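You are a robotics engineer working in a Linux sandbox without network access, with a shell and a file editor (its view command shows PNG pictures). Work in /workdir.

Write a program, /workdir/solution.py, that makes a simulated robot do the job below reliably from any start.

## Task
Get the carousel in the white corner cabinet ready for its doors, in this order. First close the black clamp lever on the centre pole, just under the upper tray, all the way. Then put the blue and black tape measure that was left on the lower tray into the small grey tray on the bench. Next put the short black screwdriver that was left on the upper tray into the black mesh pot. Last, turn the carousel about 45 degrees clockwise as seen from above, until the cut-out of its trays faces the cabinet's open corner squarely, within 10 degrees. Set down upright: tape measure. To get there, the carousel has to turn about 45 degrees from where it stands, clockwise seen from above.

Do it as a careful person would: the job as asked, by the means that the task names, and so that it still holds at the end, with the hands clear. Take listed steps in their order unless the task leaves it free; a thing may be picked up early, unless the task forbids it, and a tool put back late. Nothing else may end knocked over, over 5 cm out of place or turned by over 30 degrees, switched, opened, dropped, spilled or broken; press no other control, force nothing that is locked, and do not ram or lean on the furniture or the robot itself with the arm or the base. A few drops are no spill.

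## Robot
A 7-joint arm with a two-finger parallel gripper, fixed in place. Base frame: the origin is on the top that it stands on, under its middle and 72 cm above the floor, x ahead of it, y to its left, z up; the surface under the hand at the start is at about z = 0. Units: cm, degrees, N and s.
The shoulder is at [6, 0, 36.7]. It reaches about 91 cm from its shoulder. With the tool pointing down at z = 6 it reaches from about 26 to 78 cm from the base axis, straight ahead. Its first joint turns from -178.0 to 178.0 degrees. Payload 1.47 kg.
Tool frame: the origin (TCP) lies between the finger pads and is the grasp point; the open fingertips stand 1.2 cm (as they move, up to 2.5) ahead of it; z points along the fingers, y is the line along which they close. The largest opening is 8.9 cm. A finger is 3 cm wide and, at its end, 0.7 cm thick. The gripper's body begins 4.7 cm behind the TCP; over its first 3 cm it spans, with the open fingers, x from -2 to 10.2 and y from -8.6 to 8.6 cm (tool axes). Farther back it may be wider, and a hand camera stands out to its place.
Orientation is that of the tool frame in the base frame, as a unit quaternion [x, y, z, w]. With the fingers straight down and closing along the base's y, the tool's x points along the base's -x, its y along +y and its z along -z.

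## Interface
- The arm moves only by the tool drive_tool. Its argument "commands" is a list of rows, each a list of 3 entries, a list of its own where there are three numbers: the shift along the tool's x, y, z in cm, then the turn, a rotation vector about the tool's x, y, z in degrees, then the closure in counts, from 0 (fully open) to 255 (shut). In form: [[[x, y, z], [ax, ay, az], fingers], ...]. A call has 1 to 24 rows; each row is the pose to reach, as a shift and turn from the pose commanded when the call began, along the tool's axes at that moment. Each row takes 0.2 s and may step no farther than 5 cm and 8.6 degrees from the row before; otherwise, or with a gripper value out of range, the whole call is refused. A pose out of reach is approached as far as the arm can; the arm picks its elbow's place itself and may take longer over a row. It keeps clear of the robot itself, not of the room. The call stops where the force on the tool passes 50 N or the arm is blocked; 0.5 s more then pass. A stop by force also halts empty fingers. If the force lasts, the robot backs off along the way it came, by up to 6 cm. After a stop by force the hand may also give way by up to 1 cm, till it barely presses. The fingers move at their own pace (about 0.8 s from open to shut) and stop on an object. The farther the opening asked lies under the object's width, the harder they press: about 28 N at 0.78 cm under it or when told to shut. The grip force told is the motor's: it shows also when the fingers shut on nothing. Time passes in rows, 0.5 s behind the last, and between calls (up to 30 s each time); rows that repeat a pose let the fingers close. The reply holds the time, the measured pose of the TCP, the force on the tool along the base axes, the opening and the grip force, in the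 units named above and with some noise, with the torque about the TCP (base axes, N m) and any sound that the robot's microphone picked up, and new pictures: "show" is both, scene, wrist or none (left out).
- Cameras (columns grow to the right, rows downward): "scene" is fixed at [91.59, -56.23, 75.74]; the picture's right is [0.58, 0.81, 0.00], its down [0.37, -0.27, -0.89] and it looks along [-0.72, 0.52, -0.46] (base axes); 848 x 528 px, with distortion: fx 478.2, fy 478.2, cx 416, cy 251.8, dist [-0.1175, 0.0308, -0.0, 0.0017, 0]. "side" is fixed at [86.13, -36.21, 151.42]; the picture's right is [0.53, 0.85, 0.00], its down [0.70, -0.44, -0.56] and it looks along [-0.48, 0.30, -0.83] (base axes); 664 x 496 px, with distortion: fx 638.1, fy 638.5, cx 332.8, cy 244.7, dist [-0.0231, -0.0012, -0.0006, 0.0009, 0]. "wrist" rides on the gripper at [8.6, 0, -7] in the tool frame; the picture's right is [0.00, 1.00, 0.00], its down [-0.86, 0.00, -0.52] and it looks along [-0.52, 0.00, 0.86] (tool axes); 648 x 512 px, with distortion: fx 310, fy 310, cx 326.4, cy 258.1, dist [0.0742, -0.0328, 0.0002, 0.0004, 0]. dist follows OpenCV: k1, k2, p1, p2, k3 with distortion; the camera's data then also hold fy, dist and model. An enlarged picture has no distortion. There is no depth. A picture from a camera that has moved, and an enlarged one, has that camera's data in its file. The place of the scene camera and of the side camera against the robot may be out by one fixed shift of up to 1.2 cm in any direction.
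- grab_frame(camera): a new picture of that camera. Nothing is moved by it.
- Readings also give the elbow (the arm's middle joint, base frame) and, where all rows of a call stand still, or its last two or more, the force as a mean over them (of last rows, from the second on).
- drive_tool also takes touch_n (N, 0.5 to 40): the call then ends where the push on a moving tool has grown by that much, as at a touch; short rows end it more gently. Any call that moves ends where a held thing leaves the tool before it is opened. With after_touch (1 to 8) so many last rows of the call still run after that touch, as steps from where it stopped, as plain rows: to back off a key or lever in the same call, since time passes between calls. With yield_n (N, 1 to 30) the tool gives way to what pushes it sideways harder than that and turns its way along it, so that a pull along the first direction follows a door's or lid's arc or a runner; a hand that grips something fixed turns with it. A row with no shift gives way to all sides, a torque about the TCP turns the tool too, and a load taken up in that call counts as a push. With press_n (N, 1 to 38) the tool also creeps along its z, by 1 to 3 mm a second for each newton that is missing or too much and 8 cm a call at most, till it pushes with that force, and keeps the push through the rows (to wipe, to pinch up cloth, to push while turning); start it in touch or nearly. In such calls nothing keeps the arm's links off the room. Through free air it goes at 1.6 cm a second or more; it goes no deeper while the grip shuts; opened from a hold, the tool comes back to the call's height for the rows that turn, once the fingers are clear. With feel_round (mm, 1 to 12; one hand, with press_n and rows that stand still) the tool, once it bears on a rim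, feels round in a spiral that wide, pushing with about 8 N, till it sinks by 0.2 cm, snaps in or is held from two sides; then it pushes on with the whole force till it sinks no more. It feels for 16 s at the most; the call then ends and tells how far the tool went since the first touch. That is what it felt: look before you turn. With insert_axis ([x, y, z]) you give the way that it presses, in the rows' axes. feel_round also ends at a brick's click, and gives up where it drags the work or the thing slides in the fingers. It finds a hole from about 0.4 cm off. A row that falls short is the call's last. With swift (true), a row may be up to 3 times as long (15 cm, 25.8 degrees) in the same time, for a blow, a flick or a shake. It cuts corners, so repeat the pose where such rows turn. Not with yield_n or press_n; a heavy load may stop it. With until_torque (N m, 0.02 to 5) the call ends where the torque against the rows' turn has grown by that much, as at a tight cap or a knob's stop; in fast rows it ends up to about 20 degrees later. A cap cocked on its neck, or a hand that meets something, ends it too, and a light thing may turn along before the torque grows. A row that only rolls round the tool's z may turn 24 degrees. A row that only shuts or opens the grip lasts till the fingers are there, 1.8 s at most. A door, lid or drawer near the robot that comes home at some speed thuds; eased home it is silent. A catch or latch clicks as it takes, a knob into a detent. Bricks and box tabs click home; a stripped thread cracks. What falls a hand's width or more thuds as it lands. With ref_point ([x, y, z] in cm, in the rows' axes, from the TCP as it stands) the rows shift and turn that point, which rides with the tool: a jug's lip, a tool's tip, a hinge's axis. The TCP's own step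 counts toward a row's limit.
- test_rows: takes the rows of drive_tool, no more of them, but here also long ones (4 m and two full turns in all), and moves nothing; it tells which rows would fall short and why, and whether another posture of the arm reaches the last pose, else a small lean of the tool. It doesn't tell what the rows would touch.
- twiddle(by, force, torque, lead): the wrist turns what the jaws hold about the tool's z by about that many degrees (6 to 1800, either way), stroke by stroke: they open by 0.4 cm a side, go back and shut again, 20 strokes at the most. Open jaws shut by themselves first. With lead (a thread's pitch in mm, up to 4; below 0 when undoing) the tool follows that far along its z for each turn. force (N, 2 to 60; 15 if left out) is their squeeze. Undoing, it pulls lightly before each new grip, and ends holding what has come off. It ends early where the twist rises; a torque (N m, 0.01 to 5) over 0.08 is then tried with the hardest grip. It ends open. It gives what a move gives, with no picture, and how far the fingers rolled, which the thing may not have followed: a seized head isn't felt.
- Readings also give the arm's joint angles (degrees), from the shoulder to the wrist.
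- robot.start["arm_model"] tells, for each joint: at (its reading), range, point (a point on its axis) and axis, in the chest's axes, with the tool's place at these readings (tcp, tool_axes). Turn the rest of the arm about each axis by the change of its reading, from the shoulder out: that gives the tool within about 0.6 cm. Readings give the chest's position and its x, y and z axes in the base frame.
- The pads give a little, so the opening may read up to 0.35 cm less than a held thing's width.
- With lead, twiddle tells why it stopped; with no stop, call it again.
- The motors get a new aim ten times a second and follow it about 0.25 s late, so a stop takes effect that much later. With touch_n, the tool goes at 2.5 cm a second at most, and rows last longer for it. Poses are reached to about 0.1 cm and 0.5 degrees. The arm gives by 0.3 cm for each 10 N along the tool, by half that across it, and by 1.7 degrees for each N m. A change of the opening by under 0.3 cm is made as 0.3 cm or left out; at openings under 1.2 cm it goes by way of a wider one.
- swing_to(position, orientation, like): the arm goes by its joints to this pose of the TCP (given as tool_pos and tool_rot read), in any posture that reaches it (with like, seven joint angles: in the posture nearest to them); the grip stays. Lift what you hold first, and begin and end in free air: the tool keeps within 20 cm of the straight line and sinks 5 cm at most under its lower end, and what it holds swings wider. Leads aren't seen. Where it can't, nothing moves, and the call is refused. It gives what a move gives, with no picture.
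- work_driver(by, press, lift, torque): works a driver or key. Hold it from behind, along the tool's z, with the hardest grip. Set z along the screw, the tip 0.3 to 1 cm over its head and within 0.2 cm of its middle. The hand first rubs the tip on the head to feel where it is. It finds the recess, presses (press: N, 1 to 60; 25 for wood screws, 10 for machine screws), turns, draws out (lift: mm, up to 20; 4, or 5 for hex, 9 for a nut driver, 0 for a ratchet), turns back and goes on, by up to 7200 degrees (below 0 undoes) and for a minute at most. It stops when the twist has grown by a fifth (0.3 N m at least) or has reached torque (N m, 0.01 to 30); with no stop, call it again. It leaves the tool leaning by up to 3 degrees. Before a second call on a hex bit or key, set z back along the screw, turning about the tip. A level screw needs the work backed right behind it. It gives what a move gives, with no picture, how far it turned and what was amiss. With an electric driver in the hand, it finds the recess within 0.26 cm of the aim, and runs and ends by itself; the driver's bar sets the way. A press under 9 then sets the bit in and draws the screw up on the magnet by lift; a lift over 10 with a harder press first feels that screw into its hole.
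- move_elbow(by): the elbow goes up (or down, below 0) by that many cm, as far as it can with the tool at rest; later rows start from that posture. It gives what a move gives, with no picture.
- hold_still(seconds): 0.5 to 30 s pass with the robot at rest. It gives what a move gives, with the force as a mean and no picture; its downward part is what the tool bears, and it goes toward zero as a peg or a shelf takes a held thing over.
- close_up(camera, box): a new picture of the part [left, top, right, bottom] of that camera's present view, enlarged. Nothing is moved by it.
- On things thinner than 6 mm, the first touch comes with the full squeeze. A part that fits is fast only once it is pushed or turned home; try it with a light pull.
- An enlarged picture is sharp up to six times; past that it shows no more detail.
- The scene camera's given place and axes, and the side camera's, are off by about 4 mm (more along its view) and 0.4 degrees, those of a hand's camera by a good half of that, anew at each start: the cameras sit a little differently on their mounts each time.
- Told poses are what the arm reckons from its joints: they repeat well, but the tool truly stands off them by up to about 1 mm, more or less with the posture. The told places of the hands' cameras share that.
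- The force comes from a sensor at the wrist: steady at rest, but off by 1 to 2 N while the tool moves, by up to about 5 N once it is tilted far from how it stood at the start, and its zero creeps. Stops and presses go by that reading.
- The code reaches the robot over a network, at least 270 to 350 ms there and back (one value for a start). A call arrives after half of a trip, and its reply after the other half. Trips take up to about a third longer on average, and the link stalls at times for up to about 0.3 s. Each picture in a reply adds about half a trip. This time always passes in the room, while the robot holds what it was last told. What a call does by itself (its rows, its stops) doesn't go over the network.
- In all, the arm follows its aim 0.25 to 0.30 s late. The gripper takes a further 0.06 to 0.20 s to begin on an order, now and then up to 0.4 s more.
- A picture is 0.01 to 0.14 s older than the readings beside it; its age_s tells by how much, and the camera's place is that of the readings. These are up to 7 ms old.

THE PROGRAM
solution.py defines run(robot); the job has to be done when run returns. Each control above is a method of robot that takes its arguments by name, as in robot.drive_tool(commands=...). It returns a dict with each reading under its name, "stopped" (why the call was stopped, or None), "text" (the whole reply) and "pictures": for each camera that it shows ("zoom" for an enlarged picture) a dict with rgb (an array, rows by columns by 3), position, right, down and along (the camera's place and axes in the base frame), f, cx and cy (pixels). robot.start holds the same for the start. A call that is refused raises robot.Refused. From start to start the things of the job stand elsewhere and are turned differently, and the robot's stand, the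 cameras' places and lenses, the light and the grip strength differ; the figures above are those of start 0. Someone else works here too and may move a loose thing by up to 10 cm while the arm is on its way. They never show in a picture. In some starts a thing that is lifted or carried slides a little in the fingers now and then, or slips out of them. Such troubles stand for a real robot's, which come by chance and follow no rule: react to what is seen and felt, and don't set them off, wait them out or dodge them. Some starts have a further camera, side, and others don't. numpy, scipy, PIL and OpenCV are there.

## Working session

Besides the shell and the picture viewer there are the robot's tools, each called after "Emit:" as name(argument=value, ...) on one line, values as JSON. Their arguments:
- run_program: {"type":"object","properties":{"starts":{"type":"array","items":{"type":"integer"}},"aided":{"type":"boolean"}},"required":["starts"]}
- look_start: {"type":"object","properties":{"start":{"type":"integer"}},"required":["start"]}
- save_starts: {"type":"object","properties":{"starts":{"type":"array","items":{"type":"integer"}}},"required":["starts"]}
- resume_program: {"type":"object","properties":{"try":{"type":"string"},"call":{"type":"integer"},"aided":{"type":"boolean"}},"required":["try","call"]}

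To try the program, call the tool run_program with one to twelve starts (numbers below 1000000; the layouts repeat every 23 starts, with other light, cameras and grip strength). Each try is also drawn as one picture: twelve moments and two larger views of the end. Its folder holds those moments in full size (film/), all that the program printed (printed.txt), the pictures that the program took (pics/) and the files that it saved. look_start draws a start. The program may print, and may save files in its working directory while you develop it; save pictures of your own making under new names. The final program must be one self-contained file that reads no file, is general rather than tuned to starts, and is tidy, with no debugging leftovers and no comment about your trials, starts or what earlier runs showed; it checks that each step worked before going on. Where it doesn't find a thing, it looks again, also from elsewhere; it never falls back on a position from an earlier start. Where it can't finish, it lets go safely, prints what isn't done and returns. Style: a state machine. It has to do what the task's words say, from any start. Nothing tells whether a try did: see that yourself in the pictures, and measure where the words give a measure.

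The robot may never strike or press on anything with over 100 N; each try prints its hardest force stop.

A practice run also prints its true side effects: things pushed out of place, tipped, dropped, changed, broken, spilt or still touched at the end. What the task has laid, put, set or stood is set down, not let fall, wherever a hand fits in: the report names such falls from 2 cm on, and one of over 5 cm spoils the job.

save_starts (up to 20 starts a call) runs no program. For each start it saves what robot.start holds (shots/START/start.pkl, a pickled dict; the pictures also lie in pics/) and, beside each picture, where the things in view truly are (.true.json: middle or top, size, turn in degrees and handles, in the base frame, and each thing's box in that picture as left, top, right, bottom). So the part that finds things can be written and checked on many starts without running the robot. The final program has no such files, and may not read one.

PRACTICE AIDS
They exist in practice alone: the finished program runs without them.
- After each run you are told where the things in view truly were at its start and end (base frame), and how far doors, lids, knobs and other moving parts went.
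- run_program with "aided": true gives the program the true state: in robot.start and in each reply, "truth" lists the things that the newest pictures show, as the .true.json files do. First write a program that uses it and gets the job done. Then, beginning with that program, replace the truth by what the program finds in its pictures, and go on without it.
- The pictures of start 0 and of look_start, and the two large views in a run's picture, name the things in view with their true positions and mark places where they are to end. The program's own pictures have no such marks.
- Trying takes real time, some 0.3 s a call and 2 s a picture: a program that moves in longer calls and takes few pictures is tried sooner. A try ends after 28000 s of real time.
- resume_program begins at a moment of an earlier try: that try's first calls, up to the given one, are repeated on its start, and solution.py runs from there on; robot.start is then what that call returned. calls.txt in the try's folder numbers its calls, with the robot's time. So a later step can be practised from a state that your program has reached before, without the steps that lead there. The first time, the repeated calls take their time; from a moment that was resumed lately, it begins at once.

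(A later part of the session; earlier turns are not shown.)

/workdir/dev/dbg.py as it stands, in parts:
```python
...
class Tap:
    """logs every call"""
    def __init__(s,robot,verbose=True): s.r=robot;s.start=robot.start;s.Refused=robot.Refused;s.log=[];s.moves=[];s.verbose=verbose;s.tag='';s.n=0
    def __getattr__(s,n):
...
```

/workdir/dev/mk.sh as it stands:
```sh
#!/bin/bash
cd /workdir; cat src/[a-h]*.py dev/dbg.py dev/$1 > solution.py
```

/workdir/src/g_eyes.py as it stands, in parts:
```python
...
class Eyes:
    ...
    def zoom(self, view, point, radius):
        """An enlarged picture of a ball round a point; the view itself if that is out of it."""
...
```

```bash
cd /workdir; sed -i "s/s.tag='';s.n=0/s.tag='';s.n=0;s.last=robot.start/" dev/dbg.py; bash dev/mk.sh run.py; python3 -c "import ast;ast.parse(open('solution.py').read())"
```

```text
(no output)
```

Emit:
run_program(starts=[0,4], aided=true)

```text
start 0: the program ran to its end; ended at 300 s after 173 calls; force stops 0; side effects: none; picture: runs/013_start0/film.png
truly, at the start (base frame, cm): tray clamp lever middle [14.2, 63.0, 30.8], turned to 70.0 degrees (shut 0.0, open 70.0); tape measure middle [20.8, 35.5, 12.7], turned 128.0 degrees; grey fittings tray top [27.4, -26.9, 0.3], turned -54.0 degrees; stubby screwdriver middle [13.5, 45.8, 42.6], turned -141.0 degrees; pen pot middle [9.9, -18.9, 4.9], turned 19.0 degrees; carousel middle [18.8, 71.3, 16.2], turned to 45.0 degrees (shut 0.0, open 360.0); upper left door holder middle [24.1, 48.3, 82.1], turned to 18.0 degrees (shut 0.0, open 19.0)
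truly, at the end (base frame, cm): tray clamp lever middle [16.7, 69.5, 31.4], turned to 0.0 degrees (shut 0.0, open 70.0); tape measure middle [27.6, -27.0, 3.7], turned 38.0 degrees; grey fittings tray top [27.4, -26.9, 0.3], turned -54.0 degrees; stubby screwdriver middle [9.7, -18.8, 4.9], turned -28.0 degrees; pen pot middle [9.8, -18.9, 4.9], turned 19.0 degrees; carousel middle [21.0, 72.4, 16.2], turned to 0.2 degrees (shut 0.0, open 360.0); upper right door holder middle [34.3, 51.7, 82.1], turned to 0.2 degrees (shut 0.0, open 19.0); upper left door holder middle [8.2, 51.7, 82.1], turned to 0.2 degrees (shut 0.0, open 19.0)
truly, parts that move: tray clamp lever turns from 0 (shut) to 70 (open) degrees: 70 at the start, -0 to 70 on the way, 0 at the end; carousel turns from 0 (shut) to 360 (open) degrees: 45 at the start, 0.2 to 45.1 on the way, 0.2 at the end; upper left door holder turns from 0 (shut) to 19 (open) degrees: 18 at the start, 0.2 to 18 on the way, 0.2 at the end; upper carousel tray slides from 0 (shut) to 120 (open) mm: -70 at the start, -70 to -70 on the way, -70 at the end; screwdriver reverse button slides from 0 (shut) to 3 (open) mm: -0 at the start, -0 to -0 on the way, -0 at the end; screwdriver forward button slides from 0 (shut) to 3 (open) mm: -0 at the start, -0 to -0 on the way, -0 at the end; lower left door holder turns from 0 (shut) to 19 (open) degrees: 18 at the start, 0.2 to 18 on the way, 0.2 at the end; lower right door holder turns from 0 (shut) to 19 (open) degrees: 18 at the start, 18 to 18 on the way, 18 at the end
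11.49] F [-0.6, 0.2, -0.4] w 4.08 0.0  
  #146 drive 244.3 7 [10.71, -19.36, 12.95] F [-0.4, 0.4, -0.2] w 4.08 0.0  
  #147 hold_ 245.7 0 [10.71, -19.36, 12.94] F [-0.5, 0.5, -0.2] w 4.08 0.1  
  extra weight -0.2
  #148 drive 249.1 13 [10.66, -19.3, 23.04] F [-0.3, 0.3, 0.1] w 4.08 0.2  
driver: check_placed
  #149 swing 251.5 [-111, 32, 63, 125, -23, 91, -100] dev 1.4 [22.38, -22.68, 19.24] 4.08 [-0.4, 0.4, -0.1]  
  #150 drive 253.2 1 [22.35, -22.68, 19.24] F [-0.5, 0.3, -0.4] w 8.85 0.1  
  in pot 0.5721953369322277
    in pot True
turn: check_turn
  #154 swing 256.7 [-103, 31, 80, 120, -8, 89, -107] dev 1.1 [36.65, -11.57, 26.74] 8.85 [-0.3, 0.6, -0.1]  
  #155 swing 258.9 [-95, 31, 98, 115, 6, 88, -112] dev 2.1 [42.78, 4.81, 37.25] 8.85 [-0.3, 0.2, -0.2]  
  #156 swing 261.0 [-88, 32, 116, 110, 20, 87, -118] dev 3.6 [38.41, 21.76, 50.1] 8.85 [-0.3, 0.4, -0.1]  
  #157 swing 262.4 [-81, 33, 134, 105, 33, 86, -124] dev 5.1 [23.75, 33.34, 63.29] 8.85 [-0.1, 0.5, 0.1]  
    study True
    cab [21.24 69.14] yaw -89.90 turn 44.40 mount [-0.21 -0.24  0.3  -0.13  0.04  0.34] true [21.2, 69.3] 44.8
turn: turn_carousel
  #159 drive 264.6 1 [23.9, 33.37, 63.18] F [-0.4, 0.2, -0.2] w 3.95 0.0  
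  #160 swing 267.0 [-50, 46, 127, 106, -11, 80, -56] dev 1.1 [26.64, 36.41, 55.49] 3.95 [-0.6, 0.4, -0.2]  
  #161 swing 269.3 [-23, 56, 121, 106, -52, 76, 9] dev 2.3 [28.84, 46.04, 51.77] 3.95 [-0.4, 0.0, 0.0]  
  #162 drive 272.7 5 [28.89, 46.11, 45.84] F [-0.5, 0.2, 0.1] w 3.95 0.1  
  #163 drive 274.1 1 [28.91, 46.1, 45.82] F [-0.4, 0.2, -0.2] w 1.27 0.0  
  #164 drive 280.0 24 [16.71, 45.24, 45.92] F [-1.2, 0.4, 0.0] w 1.27 0.2  
  #165 drive 282.1 6 [14.09, 45.91, 45.67] F [-3.6, 1.0, -1.7] w 1.32 1.5  
  #166 drive 287.6 23 [10.46, 47.45, 45.86] F [0.0, 0.1, 0.0] w 1.27 0.1  
  #167 drive 289.8 1 [10.37, 47.5, 45.86] F [-0.3, 0.3, 0.1] w 3.95 0.1  
  #168 drive 291.8 6 [10.45, 47.5, 52.84] F [-0.5, 0.4, -0.4] w 3.95 0.1  
turn: check_turn
  #169 swing 294.4 [-34, 30, 137, 106, -37, 86, 74] dev 1.6 [15.37, 42.8, 53.5] 3.95 [-0.2, -0.3, 0.3]  
  #170 swing 296.1 [-43, 27, 138, 87, -20, 105, 105] dev 1.2 [18.05, 35.51, 60.73] 3.95 [0.1, 0.6, -0.1]  
  #171 swing 297.9 [-50, 19, 132, 71, -11, 110, 148] dev 1.8 [22.16, 34.43, 66.89] 3.95 [-0.1, 0.0, -0.4]  
  #172 drive 299.6 1 [22.14, 34.45, 66.92] F [-0.3, 0.7, 0.1] w 8.88 0.1  
    study True
    cab [21.29 69.16] yaw -89.90 turn 0.00 mount [-0.18 -0.18  0.31 -0.13  0.03  0.23] true [21.2, 69.3] 0.2
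The job is done.

start 4: the program ran to its end; ended at 189 s after 113 calls; force stops 0; side effects: none; picture: runs/013_start4/film.png
truly, at the start (base frame, cm): tray clamp lever middle [14.2, 63.0, 30.8], turned to 70.0 degrees (shut 0.0, open 70.0); tape measure middle [10.1, 45.4, 12.7], turned 169.0 degrees; grey fittings tray top [35.0, -33.1, 0.3], turned -145.0 degrees; stubby screwdriver middle [11.9, 53.2, 42.6], turned 104.0 degrees; pen pot middle [18.3, -22.3, 4.9], turned -67.0 degrees; carousel middle [18.8, 71.3, 16.2], turned to 45.0 degrees (shut 0.0, open 360.0); upper left door holder middle [24.1, 48.3, 82.1], turned to 18.0 degrees (shut 0.0, open 19.0); upper carousel tray middle [18.0, 72.5, 40.0], slid to -7.0 (shut 0.0, open 12.0)
truly, at the end (base frame, cm): tray clamp lever middle [17.8, 66.3, 31.4], turned to 0.0 degrees (shut 0.0, open 70.0); tape measure middle [33.7, -31.1, 3.7], turned 65.0 degrees; grey fittings tray top [35.0, -33.2, 0.3], turned -145.0 degrees; stubby screwdriver middle [27.5, 42.5, 42.3], turned 83.0 degrees; pen pot middle [18.3, -22.3, 4.9], turned -67.0 degrees; carousel middle [18.9, 71.4, 16.2], turned to 44.5 degrees (shut 0.0, open 360.0); upper left door holder middle [23.9, 48.2, 82.1], turned to 18.0 degrees (shut 0.0, open 19.0); upper right door holder middle [42.2, 66.2, 82.1], turned to 18.0 degrees (shut 0.0, open 19.0)
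truly, parts that move: tray clamp lever turns from 0 (shut) to 70 (open) degrees: 70 at the start, -0 to 70 on the way, 0 at the end; carousel turns from 0 (shut) to 360 (open) degrees: 45 at the start, 44.5 to 45 on the way, 44.5 at the end; upper left door holder turns from 0 (shut) to 19 (open) degrees: 18 at the start, 18 to 18 on the way, 18 at the end; upper carousel tray slides from 0 (shut) to 120 (open) mm: -70 at the start, -70 to -70 on the way, -70 at the end; upper right door holder turns from 0 (shut) to 19 (open) degrees: 18 at the start, 18 to 18 on the way, 18 at the end; screwdriver reverse button slides from 0 (shut) to 3 (open) mm: -0 at the start, -0 to -0 on the way, -0 at the end; lower left door holder turns from 0 (shut) to 19 (open) degrees: 18 at the start, 18 to 18 on the way, 18 at the end; lower right door holder turns from 0 (shut) to 19 (open) degrees: 18 at the start, 18 to 18 on the way, 18 at the end
6 27.8  
  #96 drive 167.7 4 [12.63, 49.43, 46.23] F [-0.4, 0.0, -0.3] w 3.6 28.0  
driver: place
  #97 swing 170.8 [-65, 43, 133, 123, -8, 61, 6] dev 1.9 [26.04, 38.05, 50.88] 0.0 [-0.1, -0.1, 1.2] the held thing left the tool; the commanded pose is now the measured one 
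  setback: the held thing left the fingers
driver: recover
driver: pick
  #98 swing 174.2 [-98, 39, 138, 120, 45, 79, -108] dev 5.3 [25.87, 30.61, 62.33] 0.0 [-1.0, -1.2, 1.8]  
  #99 drive 176.3 1 [25.86, 30.62, 62.31] F [-1.0, -1.4, 1.6] w 8.88 0.0  
    study True
    cab [21.29 69.38] yaw -89.89 turn 44.40 mount [-0.   -0.18  0.02 -0.04  0.09 -0.01] true [21.2, 69.3] 44.5
    spot driver [27.3 42.8 42.2] 89 score 0.79 err [-0.19  0.28  0.3 ] yaw 6.4 tilt 95
  setback: no way was found to move the driver
driver: pick
    study True
    cab [21.28 69.42] yaw -89.89 turn 43.90 mount [ 0.06 -0.16  0.05 -0.02  0.03 -0.04] true [21.2, 69.3] 44.5
    spot driver [27.3 42.8 42.2] 89 score 0.79 err [-0.18  0.32  0.3 ] yaw 6.4 tilt 95
  setback: no way was found to move the driver
driver: pick
    study True
    cab [21.26 69.43] yaw -89.89 turn 43.90 mount [ 0.05 -0.17  0.07 -0.02  0.03 -0.02] true [21.2, 69.3] 44.5
    spot driver [27.3 42.8 42.2] 90 score 0.79 err [-0.23  0.33  0.3 ] yaw 7.0 tilt 95
  setback: no way was found to move the driver
driver: pick
    study True
    cab [21.26 69.46] yaw -89.89 turn 44.40 mount [ 0.12 -0.16  0.09 -0.01 -0.02 -0.07] true [21.2, 69.3] 44.5
    spot driver [27.3 42.9 42.2] 90 score 0.79 err [-0.21  0.37  0.3 ] yaw 7.0 tilt 95
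  setback: no way was found to move the driver
driver: pick
    study True
    cab [21.27 69.47] yaw -89.89 turn 44.40 mount [ 0.11 -0.16  0.1  -0.02  0.   -0.03] true [21.2, 69.3] 44.5
    spot driver [27.3 42.9 42.2] 90 score 0.79 err [-0.2   0.38  0.3 ] yaw 7.0 tilt 95
  setback: no way was found to move the driver
driver: pick
    study True
    cab [21.3  69.47] yaw -89.89 turn 43.90 mount [ 0.07 -0.19  0.11 -0.06  0.06  0.06] true [21.2, 69.3] 44.5
    spot driver [27.3 42.8 42.2] 89 score 0.79 err [-0.21  0.34  0.3 ] yaw 6.4 tilt 95
  setback: no way was found to move the driver
driver: pick
    study True
    cab [21.3  69.46] yaw -89.89 turn 43.90 mount [ 0.06 -0.2   0.1  -0.07  0.06  0.07] true [21.2, 69.3] 44.5
    spot driver [27.3 42.8 42.2] 90 score 0.79 err [-0.23  0.33  0.3 ] yaw 7.0 tilt 95
  setback: no way was found to move the driver
Not done: putting the screwdriver into the pot; turning the carousel square
```

View /workdir/runs/013_start0/film.png

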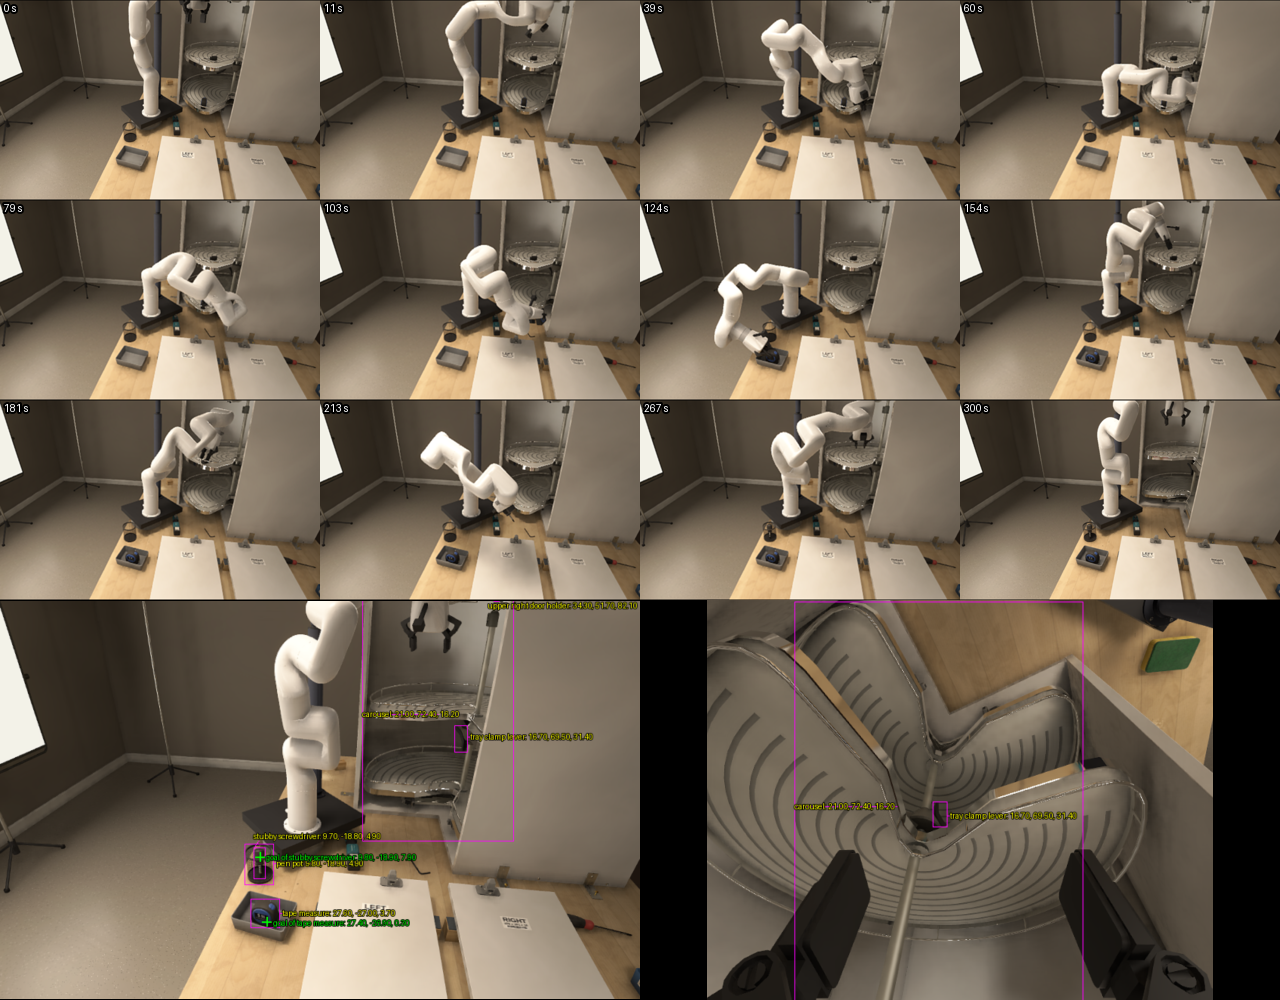

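```bash
cd /workdir; cut -c1-170 runs/013_start0/printed.txt | grep -v '^  #' ; echo ======; cut -c1-190 runs/013_start4/printed.txt | head -130 | tail -62
```

```text
lever: survey
    study False
    cab [21.34 69.68] yaw -90.00 turn 45.00 mount [0. 0. 0. 0. 0. 0.] true [21.2, 69.3] 45.0
    study True
    cab [21.21 69.33] yaw -90.00 turn 45.00 mount [-0.01 -0.    0.48  0.13 -0.05  0.06] true [21.2, 69.3] 45.0
    study True
    cab [21.36 69.13] yaw -90.00 turn 44.50 mount [-0.13 -0.17  0.36 -0.11 -0.09  0.31] true [21.2, 69.3] 45.0
    cab [21.36 69.13] yaw -90.10 turn 44.60 mount [-0.13 -0.17  0.36 -0.11 -0.09  0.31] true [21.2, 69.3] 45.0
lever: find_things
    study True
    cab [21.31 69.23] yaw -90.10 turn 44.35 mount [-0.09 -0.11  0.41 -0.04 -0.06  0.25] true [21.2, 69.3] 45.0
    spot driver [13.6 45.7 42.2] -141 score 0.87 err [ 0.06 -0.09  0.  ] yaw -0.4 tilt 0
    spot pot [ 10.2 -19.    0. ] 0 score 0.66 err [ 0.25 -0.13  0.  ] yaw 0.0 tilt 0
    spot bin [ 27.6 -26.9   0. ] 126 score 0.98 err [ 0.17 -0.02  0.  ] yaw -0.2 tilt None
    study True
    cab [21.31 69.23] yaw -90.10 turn 44.35 mount [-0.1  -0.11  0.41 -0.05 -0.06  0.27] true [21.2, 69.3] 45.0
    spot tape [21.  35.6 12.8] 123 score 0.80 err [0.22 0.13 0.05] yaw -4.7 tilt 1
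    cab [21.31 69.23] yaw -89.90 turn 44.15 mount [-0.1  -0.11  0.41 -0.05 -0.06  0.27] true [21.2, 69.3] 45.0
lever: check_lever
    study True
    cab [21.31 69.23] yaw -89.90 turn 44.40 mount [-0.11 -0.1   0.4  -0.05 -0.05  0.27] true [21.2, 69.3] 45.0
    lever 71.5
lever: close_lever
  setback: the lever is out of reach
lever: close_lever
  setback: the lever is out of reach
lever: close_lever
  setback: the lever is out of reach
lever: close_lever
lever: check_lever
    study True
    cab [21.31 69.22] yaw -89.90 turn 43.90 mount [-0.1  -0.12  0.4  -0.07 -0.06  0.3 ] true [21.2, 69.3] 44.7
    lever 2.0
tape: pick
    study False
    cab [21.31 69.22] yaw -89.90 turn 43.90 mount [-0.09 -0.13  0.4  -0.08 -0.07  0.31] true [21.2, 69.3] 44.7
    spot tape [20.7 35.4 12.8] 131 score 0.82 err [ 0.09 -0.08  0.05] yaw 3.0 tilt 1
    grasp w 3.2 twist 0 flat False lean 60 cam 1.0 staged False 1.0s
    spot tape [20.6 35.5 12.8] 127 score 0.79 err [ 0.05 -0.02  0.05] yaw -0.6 tilt 1
tape: place
    spot bin [ 27.5 -27.1   0. ] 127 score 0.90 err [ 0.12 -0.16  0.  ] yaw 1.3 tilt None
tape: check_placed
    spot bin [ 27.5 -26.9   0. ] 126 score 0.99 err [ 0.06 -0.01  0.  ] yaw -0.2 tilt None
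    in bin True
    spot tape [ 27.6 -27.2   3.4] 36 score 0.68 err [-0.01 -0.17 -0.35] yaw -1.5 tilt 1
driver: pick
    study True
    cab [21.2 69.2] yaw -89.90 turn 44.40 mount [-0.12 -0.18  0.36 -0.04 -0.05  0.25] true [21.2, 69.3] 44.7
    spot driver [13.3 45.7 42.2] -141 score 0.87 err [-0.07 -0.1   0.  ] yaw -0.2 tilt 0
    grasp w 3.5 twist 0 flat False lean 30 cam 1.0 staged True 0.7s
    spot driver [13.4 45.8 42.2] -142 score 0.88 err [0.01 0.04 0.  ] yaw -1.0 tilt 0
driver: place
driver: pick
    study True
    cab [21.25 69.17] yaw -89.90 turn 44.40 mount [-0.15 -0.23  0.33 -0.13 -0.02  0.33] true [21.2, 69.3] 44.7
    spot driver [17.3 37.6 42.2] 88 score 0.86 err [ 0.07 -0.1   0.  ] yaw -1.0 tilt 0
    grasp w 3.5 twist 0 flat False lean 0 cam -1.0 staged False 0.5s
    spot driver [17.3 37.5 42.2] 88 score 0.83 err [ 0.13 -0.16  0.  ] yaw -1.0 tilt 0
driver: place
    spot pot None
  setback: the pot is not where it was
driver: place
    spot pot [ 10. -19.   0.] 0 score 0.65 err [ 0.13 -0.11  0.  ] yaw 0.0 tilt 0
    spot pot None
  extra weight -0.2
driver: check_placed
  in pot 0.5721953369322277
    in pot True
turn: check_turn
    study True
    cab [21.24 69.14] yaw -89.90 turn 44.40 mount [-0.21 -0.24  0.3  -0.13  0.04  0.34] true [21.2, 69.3] 44.8
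turn: turn_carousel
turn: check_turn
    study True
    cab [21.29 69.16] yaw -89.90 turn 0.00 mount [-0.18 -0.18  0.31 -0.13  0.03  0.23] true [21.2, 69.3] 0.2
The job is done.
======
  #52 swing 86.0 [4, 65, 60, 126, -37, -1, -86] dev 0.2 [19.94, 56.35, 15.44] 6.19 [-0.5, -0.6, 1.4]  
  #53 swing 87.5 [1, 62, 64, 120, -18, 23, -98] dev 1.3 [20.71, 53.89, 14.88] 6.19 [-0.3, -0.8, 0.8]  
  #54 swing 89.2 [-3, 62, 65, 116, -4, 43, -107] dev 0.6 [20.01, 49.28, 16.12] 6.19 [-0.3, -1.3, 1.0]  
  #55 swing 90.5 [-5, 64, 65, 116, -2, 58, -111] dev 0.6 [17.58, 44.01, 16.12] 6.19 [-0.5, -1.6, 0.9]  
    spot tape [10.  45.5 12.8] 168 score 0.87 err [0.11 0.01 0.05] yaw 0.5 tilt 1
  #57 drive 95.2 8 [10.7, 45.26, 14.91] F [-0.4, -1.2, 1.1] w 6.19 0.0  
  #58 drive 96.9 1 [10.72, 45.26, 14.91] F [-0.6, -1.3, 1.3] w 3.19 28.1  
  #59 drive 98.6 4 [10.83, 45.4, 16.89] F [-0.4, -1.6, -1.8] w 3.19 28.0  
tape: place
  #60 swing 102.5 [-16, 62, 61, 129, 22, 69, -111] dev 0.7 [12.48, 36.46, 21.67] 3.19 [-0.9, -2.3, -1.2]  
  #61 swing 103.7 [-20, 60, 59, 129, 27, 73, -111] dev 0.7 [15.16, 35.15, 23.02] 3.19 [-0.9, -2.7, -0.8]  
  #62 swing 105.1 [-31, 56, 54, 121, 33, 76, -118] dev 0.5 [29.73, 32.21, 22.48] 3.19 [-1.1, -2.3, -0.9]  
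  #63 swing 107.5 [-53, 48, 40, 110, 37, 79, -133] dev 0.2 [49.45, 8.12, 19.61] 3.19 [-1.0, -1.2, -1.3]  
  #64 swing 109.0 [-75, 40, 26, 99, 40, 83, -147] dev 0.2 [48.72, -25.87, 22.31] 3.19 [-0.8, -0.9, -1.7]  
  #65 swing 111.0 [-84, 41, 16, 104, 30, 84, -149] dev 1.5 [33.44, -31.51, 14.86] 3.19 [-0.6, -0.5, -2.3]  
  #67 drive 114.9 8 [28.32, -40.18, 16.84] F [-0.4, 0.1, -1.8] w 3.19 28.2  
    spot bin [ 35.1 -33.1   0. ] 35 score 0.94 err [ 0.14 -0.    0.  ] yaw -0.3 tilt None
  #69 drive 117.8 8 [33.43, -31.52, 14.82] F [-0.6, 0.1, -1.9] w 3.19 28.1  
  #70 drive 119.1 2 [33.4, -31.75, 14.84] F [-0.6, -0.2, -2.3] w 3.19 27.9  
  #71 drive 123.4 17 [33.39, -31.8, 7.31] F [-0.8, 0.0, -2.2] w 3.19 28.3  
  #72 drive 126.1 18 [33.35, -31.72, 6.24] F [-0.6, -0.3, -2.1] w 3.19 27.7 stopped in row 10: the force on the tool changed by as much  
  #73 drive 127.6 1 [33.36, -31.73, 6.26] F [-0.6, -0.3, 0.4] w 4.63 0.1  
  #74 drive 130.7 11 [33.37, -31.72, 14.79] F [-0.7, 0.0, 0.6] w 4.63 0.1  
tape: check_placed
  #75 swing 132.8 [-80, 5, 28, 103, 3, 105, -156] dev 5.9 [29.29, -27.37, 37.74] 4.63 [-0.2, -0.3, 1.3]  
  #76 drive 134.5 1 [29.19, -27.34, 37.66] F [-0.3, -0.6, 0.7] w 8.88 0.1  
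    spot bin [ 35.3 -33.1   0. ] 35 score 0.97 err [0.29 0.14 0.  ] yaw 0.4 tilt None
    in bin True
    spot tape [ 33.9 -31.2   3.4] 64 score 0.69 err [ 0.23 -0.06 -0.35] yaw -0.7 tilt 0
driver: pick
  #81 swing 138.9 [-65, 1, 31, 97, 17, 110, -158] dev 1.3 [40.27, -13.69, 44.77] 8.88 [-0.2, 0.0, 0.8]  
  #82 swing 141.1 [-55, -4, 40, 91, 30, 114, -161] dev 3.4 [43.48, 3.69, 51.92] 8.88 [-0.6, -0.2, 0.6]  
  #83 swing 143.2 [-45, -8, 49, 86, 44, 119, -163] dev 6.7 [37.7, 21.45, 58.81] 8.88 [-0.5, -0.7, 1.0]  
  #84 swing 144.5 [-36, -12, 58, 80, 57, 124, -165] dev 5.7 [23.7, 34.87, 64.43] 8.88 [-0.3, -0.6, 1.1]  
    study True
    cab [21.3  69.36] yaw -89.89 turn 43.90 mount [-0.04 -0.19  0.01 -0.06  0.11 -0.01] true [21.2, 69.3] 44.5
    spot driver [11.8 53.4 42.2] 102 score 0.76 err [0.13 0.12 0.  ] yaw -1.3 tilt 0
    grasp w 3.5 twist 0 flat False lean 32 cam 1.0 staged False 0.5s
  #87 drive 149.2 1 [23.77, 34.99, 64.41] F [-0.3, -0.9, 1.1] w 6.48 0.0  
  #88 swing 152.6 [-35, 6, 65, 84, 39, 119, -131] dev 6.7 [30.43, 29.96, 57.19] 6.48 [-0.6, -0.7, 1.2]  
  #89 swing 154.6 [-44, 24, 89, 85, 20, 113, -83] dev 0.2 [32.08, 28.07, 54.59] 6.48 [-0.2, -1.0, 1.0]  
  #90 swing 156.0 [-48, 28, 106, 82, 12, 101, -66] dev 1.0 [31.95, 32.68, 59.76] 6.48 [-0.5, -0.5, 1.1]  
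  #91 swing 157.3 [-48, 28, 113, 84, 7, 93, -59] dev 2.7 [30.11, 36.44, 60.85] 6.48 [-0.2, -0.1, 0.7]  
  #92 swing 159.5 [-47, 38, 138, 122, -22, 56, -4] dev 2.0 [13.51, 45.33, 51.02] 6.48 [0.1, 0.1, 0.7]  
    spot driver [11.8 53.3 42.2] 102 score 0.85 err [0.13 0.04 0.  ] yaw -1.3 tilt 0
  #94 drive 164.5 9 [12.65, 49.34, 44.27] F [-0.4, 0.1, 0.6] w 6.48 0.1  
  #95 drive 166.0 1 [12.64, 49.33, 44.3] F [-0.5, 0.1, 0.7] w 3.6 27.8  
  #96 drive 167.7 4 [12.63, 49.43, 46.23] F [-0.4, 0.0, -0.3] w 3.6 28.0  
driver: place
  #97 swing 170.8 [-65, 43, 133, 123, -8, 61, 6] dev 1.9 [26.04, 38.05, 50.88] 0.0 [-0.1, -0.1, 1.2] the held thing left the tool; the commanded pose is now the measured one 
  setback: the held thing left the fingers
driver: recover
driver: pick
  #98 swing 174.2 [-98, 39, 138, 120, 45, 79, -108] dev 5.3 [25.87, 30.61, 62.33] 0.0 [-1.0, -1.2, 1.8]  
  #99 drive 176.3 1 [25.86, 30.62, 62.31] F [-1.0, -1.4, 1.6] w 8.88 0.0  
    study True
    cab [21.29 69.38] yaw -89.89 turn 44.40 mount [-0.   -0.18  0.02 -0.04  0.09 -0.01] true [21.2, 69.3] 44.5
    spot driver [27.3 42.8 42.2] 89 score 0.79 err [-0.19  0.28  0.3 ] yaw 6.4 tilt 95
  setback: no way was found to move the driver
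driver: pick
    study True
    cab [21.28 69.42] yaw -89.89 turn 43.90 mount [ 0.06 -0.16  0.05 -0.02  0.03 -0.04] true [21.2, 69.3] 44.5
```

View /workdir/runs/013_start4/film.png

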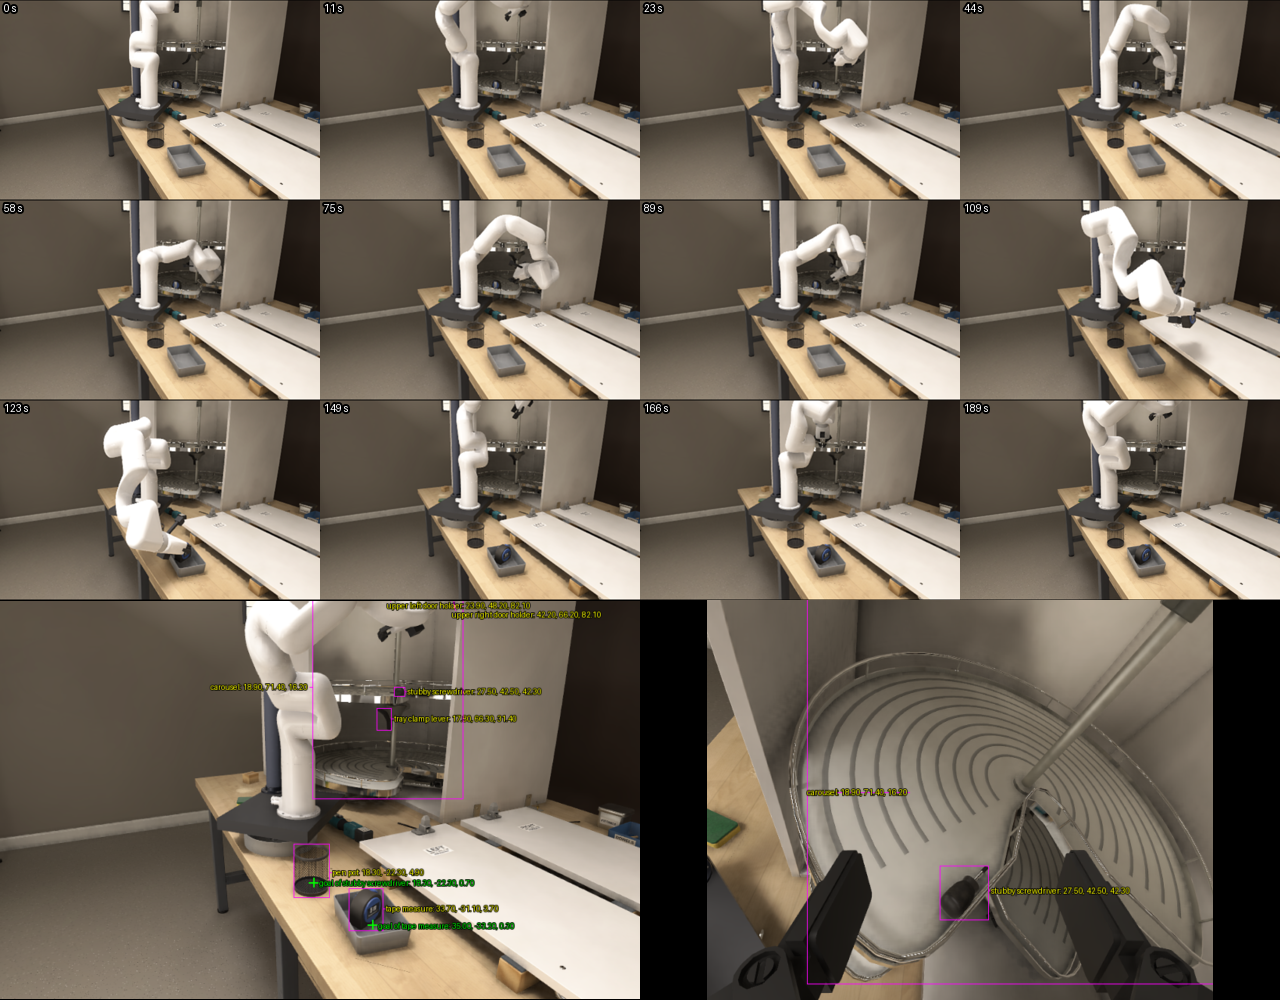

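```bash
cd /workdir; ls runs/013_start4/ runs/013_start4/pics | head -80; tail -30 runs/013_start4/calls.txt | cut -c1-200; cat dev/lib.py dev/g8.py
```

```text
runs/013_start4/:
calls.txt
film
film.png
log.pkl
moves.pkl
pics
printed.txt
solution.py

runs/013_start4/pics:
000_scene.json
000_scene.png
000_side.json
000_side.png
000_wrist.json
000_wrist.png
001_wrist.json
001_wrist.png
002_scene.json
002_scene.png
003_side.json
003_side.png
006_wrist.json
006_wrist.png
008_wrist.json
008_wrist.png
011_wrist.json
011_wrist.png
012_zoom.json
012_zoom.png
016_wrist.json
016_wrist.png
017_zoom.json
017_zoom.png
018_wrist.json
018_wrist.png
019_zoom.json
019_zoom.png
023_wrist.json
023_wrist.png
024_zoom.json
024_zoom.png
025_wrist.json
025_wrist.png
026_zoom.json
026_zoom.png
056_wrist.json
056_wrist.png
057_zoom.json
057_zoom.png
058_wrist.json
058_wrist.png
059_zoom.json
059_zoom.png
070_wrist.json
070_wrist.png
083_wrist.json
083_wrist.png
086_wrist.json
086_wrist.png
097_wrist.json
097_wrist.png
098_zoom.json
098_zoom.png
099_wrist.json
099_wrist.png
100_zoom.json
100_zoom.png
106_wrist.json
106_wrist.png
107_zoom.json
107_zoom.png
116_wrist.json
116_wrist.png
125_wrist.json
125_wrist.png
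126_zoom.json
126_zoom.png
127_wrist.json
84 144.5 s swing_to
85 144.8 s grab_frame
86 145.9 s close_up
87 149.2 s drive_tool
88 152.6 s swing_to
89 154.6 s swing_to
90 156.0 s swing_to
91 157.3 s swing_to
92 159.5 s swing_to
93 159.8 s grab_frame
94 164.5 s drive_tool
95 166.0 s drive_tool
96 167.7 s drive_tool
97 170.8 s swing_to
98 174.2 s swing_to
99 176.3 s drive_tool
100 176.6 s grab_frame
101 177.7 s close_up
102 178.4 s grab_frame
103 179.4 s close_up
104 180.1 s grab_frame
105 181.1 s close_up
106 181.9 s grab_frame
107 182.9 s close_up
108 183.6 s grab_frame
109 184.7 s close_up
110 185.4 s grab_frame
111 186.5 s close_up
112 187.3 s grab_frame
113 188.3 s close_up
import sys,time,glob,pickle;sys.path.insert(0,'/workdir')
import u
exec(''.join(open(f).read() for f in sorted(glob.glob('/workdir/src/[a-z]*.py')))+open('/workdir/dev/dbg.py').read())
def setup(n):
    class R:start=u.start(n)
    R.start['truth']=list(u.truth(n).values());room=Room();T=truth_room(R,room);truth_things(T,room);arm=Arm(R.start);return room,arm,Planner(arm,room),np.array(R.start['joint angles'])
def logpose(e): return frame(e['pos'],Rotation.from_quat(e['rot']).as_matrix())
HE={0:[-0.05,-0.05,0.47,0.03,-0.06,0.18],7:[0.17,-0.1,-0.52,0.12,0.3,-0.1]}
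def calpic(s,i,M=None):
    L=pickle.load(open(f'/workdir/runs/006_start{s}/log.pkl','rb'));p=dict(L[i]['pic']);x=HE[s]
    cam=View(p).pose
    if L[i]['cam']=='zoom':
        j=i
        while L[j]['cam']=='zoom': j-=1
        base=View(L[j]['pic']).pose
    else: base=cam
    P=base@frame(x[:3],Rotation.from_rotvec(x[3:],degrees=True).as_matrix())@np.linalg.inv(base)@cam
    if M is not None: P=np.linalg.inv(M)@P
    p.update(position=P[:3,3],right=P[:3,0],down=P[:3,1],along=P[:3,2]);return p
from lib import *
from multiprocessing import Pool
cv2.setNumThreads(1)
def one(a):
    n,name=a
    room,arm,pl,q0=setup(n);room.lever_opening=0;S=Strategist(pl);t0=time.time()
    if name=='driver': room.things['tape']=room.things['bin']@frame(3.65*Z)
    P=room.things[name];c=np.linalg.inv(room.cabinet)@P;o='%2d %s (%.0f %.0f) yaw %4.0f '%(n,name,c[0,3],c[1,3],bearing(c[:3,0]))
    for k in range(3):
        try: g,first,st=S.transfer(name,q0)
        except Setback as e: o+=' FAIL';break
        T=pick_course(room.things[name],g)[3];room_=pl.hand_clearance(np.array(pick_course(room.things[name],g)[:4]),S.gape(g)).min()
        last=arm.reach(pick_course(room.things[name],g)[-1],first)[0][0]
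        P=room.things.pop(name);w=S.places(name,st or S.goals(name),g,last,bool(st));goal=w[0][0]@np.linalg.inv(g.tool)
        o+='| w%.0f tw%d lean %.0f cam%+d gap %.1f -> tool %.0f '%(g.width,g.twist,np.degrees(np.arccos(-T[2,2])),np.sign(T[2,0]),room_,np.degrees(np.arccos(-w[0][0][2,2])))
        if not st:
            o+='gap %.2f tip %.1f'%(pl.hand_clearance(w[0][0],g.width+RELEASE_GAP[name]),to_base(goal,4.8*X)[2]);break
        o+='STAGED';room.things[name]=goal
    return o+' %.1fs'%(time.time()-t0)
if __name__=='__main__':
    for r in Pool(2).imap(one,[(n,k) for k in sys.argv[1:] for n in range(23)]): print(r,flush=True)
```

```bash
cd /workdir; ls runs/013_start4/pics | tail -12; ls runs/013_start0/pics | grep png | tr '\n' ' '; python3 - <<'E'
import cv2,glob
f=sorted(glob.glob('runs/013_start4/pics/*zoom.png'))[-1];print(f)
cv2.imwrite('m.png',cv2.resize(cv2.imread(f),None,fx=1.5,fy=1.5))
E
python3 - <<'E'
import pickle
M=pickle.load(open('/workdir/runs/013_start4/moves.pkl','rb'))
for n,k,a,r in M:
    if 94<=n<=97: print(n,r['text'][:700]);print()
E
```

```text
133_wrist.json
133_wrist.png
134_zoom.json
134_zoom.png
135_wrist.json
135_wrist.png
136_zoom.json
136_zoom.png
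138_wrist.json
138_wrist.png
139_zoom.json
139_zoom.png
000_scene.png 000_side.png 000_wrist.png 001_wrist.png 002_scene.png 003_side.png 006_wrist.png 008_wrist.png 010_wrist.png 012_zoom.png 016_wrist.png 017_zoom.png 018_wrist.png 019_zoom.png 023_wrist.png 024_zoom.png 025_wrist.png 026_zoom.png 062_wrist.png 063_zoom.png 065_wrist.png 066_zoom.png 070_wrist.png 087_wrist.png 089_wrist.png 101_wrist.png 102_zoom.png 103_wrist.png 104_zoom.png 110_wrist.png 111_zoom.png 119_wrist.png 140_wrist.png 141_zoom.png 145_wrist.png 159_wrist.png 161_wrist.png 163_wrist.png 164_zoom.png 167_wrist.png 169_wrist.png 183_wrist.png 184_zoom.png 185_zoom.png 190_wrist.png 208_wrist.png runs/013_start4/pics/139_zoom.png
94 t: 164.5
tool_pos: [12.65, 49.34, 44.27]
tool_rot: [0.606, 0.745, 0.175, -0.216]
contact_force: [-0.4, 0.1, 0.6]
torque: [-0.06, -0.05, -0.03]
grip_width: 6.48
grasp_force: 0.1
joint angles: [-39.7, 31.8, 127.2, 127.2, -23.6, 42.6, -3.7]
elbow: [18.5, -4.9, 63.31]
joints allow a turn about the tool's z of: [200.0, -200.0]
chest position: [-0.01, -0.0, 36.7]
chest axes: [[1.0, 0.0, 0.0], [0.0, 1.0, 0.0], [0.0, 0.0, 1.0]]
hardest press of base, trunk or arm so far: 47 N
stops so far: 1

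95 t: 166.0
tool_pos: [12.64, 49.33, 44.3]
tool_rot: [0.606, 0.745, 0.175, -0.216]
contact_force: [-0.5, 0.1, 0.7]
mean force: [-0.46, 0.09, 0.79]
torque: [-0.08, -0.07, -0.03]
grip_width: 3.6
grasp_force: 27.8
joint angles: [-39.7, 31.8, 127.2, 127.3, -23.6, 42.6, -3.7]
elbow: [18.5, -4.9, 63.31]
joints allow a turn about the tool's z of: [200.0, -200.0]
chest position: [-0.01, -0.0, 36.7]
chest axes: [[1.0, 0.0, 0.0], [0.0, 1.0, 0.0], [0.0, 0.0, 1.0]]
hardest press of base, trunk or arm so far: 47 N
stops so far: 1

96 t: 167.7
tool_pos: [12.63, 49.43, 46.23]
tool_rot: [0.607, 0.746, 0.173, -0.212]
contact_force: [-0.4, 0.0, -0.3]
torque: [-0.06, -0.05, -0.03]
grip_width: 3.6
grasp_force: 28.0
joint angles: [-39.2, 31.7, 128.2, 123.9, -22.9, 46.4, -3.7]
elbow: [18.41, -4.81, 63.3]
joints allow a turn about the tool's z of: [200.0, -200.0]
chest position: [-0.01, -0.0, 36.7]
chest axes: [[1.0, 0.0, 0.0], [0.0, 1.0, 0.0], [0.0, 0.0, 1.0]]
hardest press of base, trunk or arm so far: 47 N
stops so far: 1

97 t: 170.8
tool_pos: [26.04, 38.05, 50.88]
tool_rot: [0.8, 0.512, 0.068, -0.305]
contact_force: [-0.1, -0.1, 1.2]
torque: [-0.1, -0.03, -0.01]
grip_width: 0.0
grasp_force: 20.2
joint angles: [-63.9, 44.5, 132.8, 122.9, -9.7, 60.4, 7.2]
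elbow: [17.4, -14.5, 60.11]
chest position: [-0.01, -0.0, 36.7]
chest axes: [[1.0, -0.0001, 0.0], [0.0001, 1.0, 0.0], [0.0, 0.0, 1.0]]
hardest press of base, trunk or arm so far: 47 N
stops so far: 1
stopped: the held thing left the tool; the commanded pose is now the measured one
```

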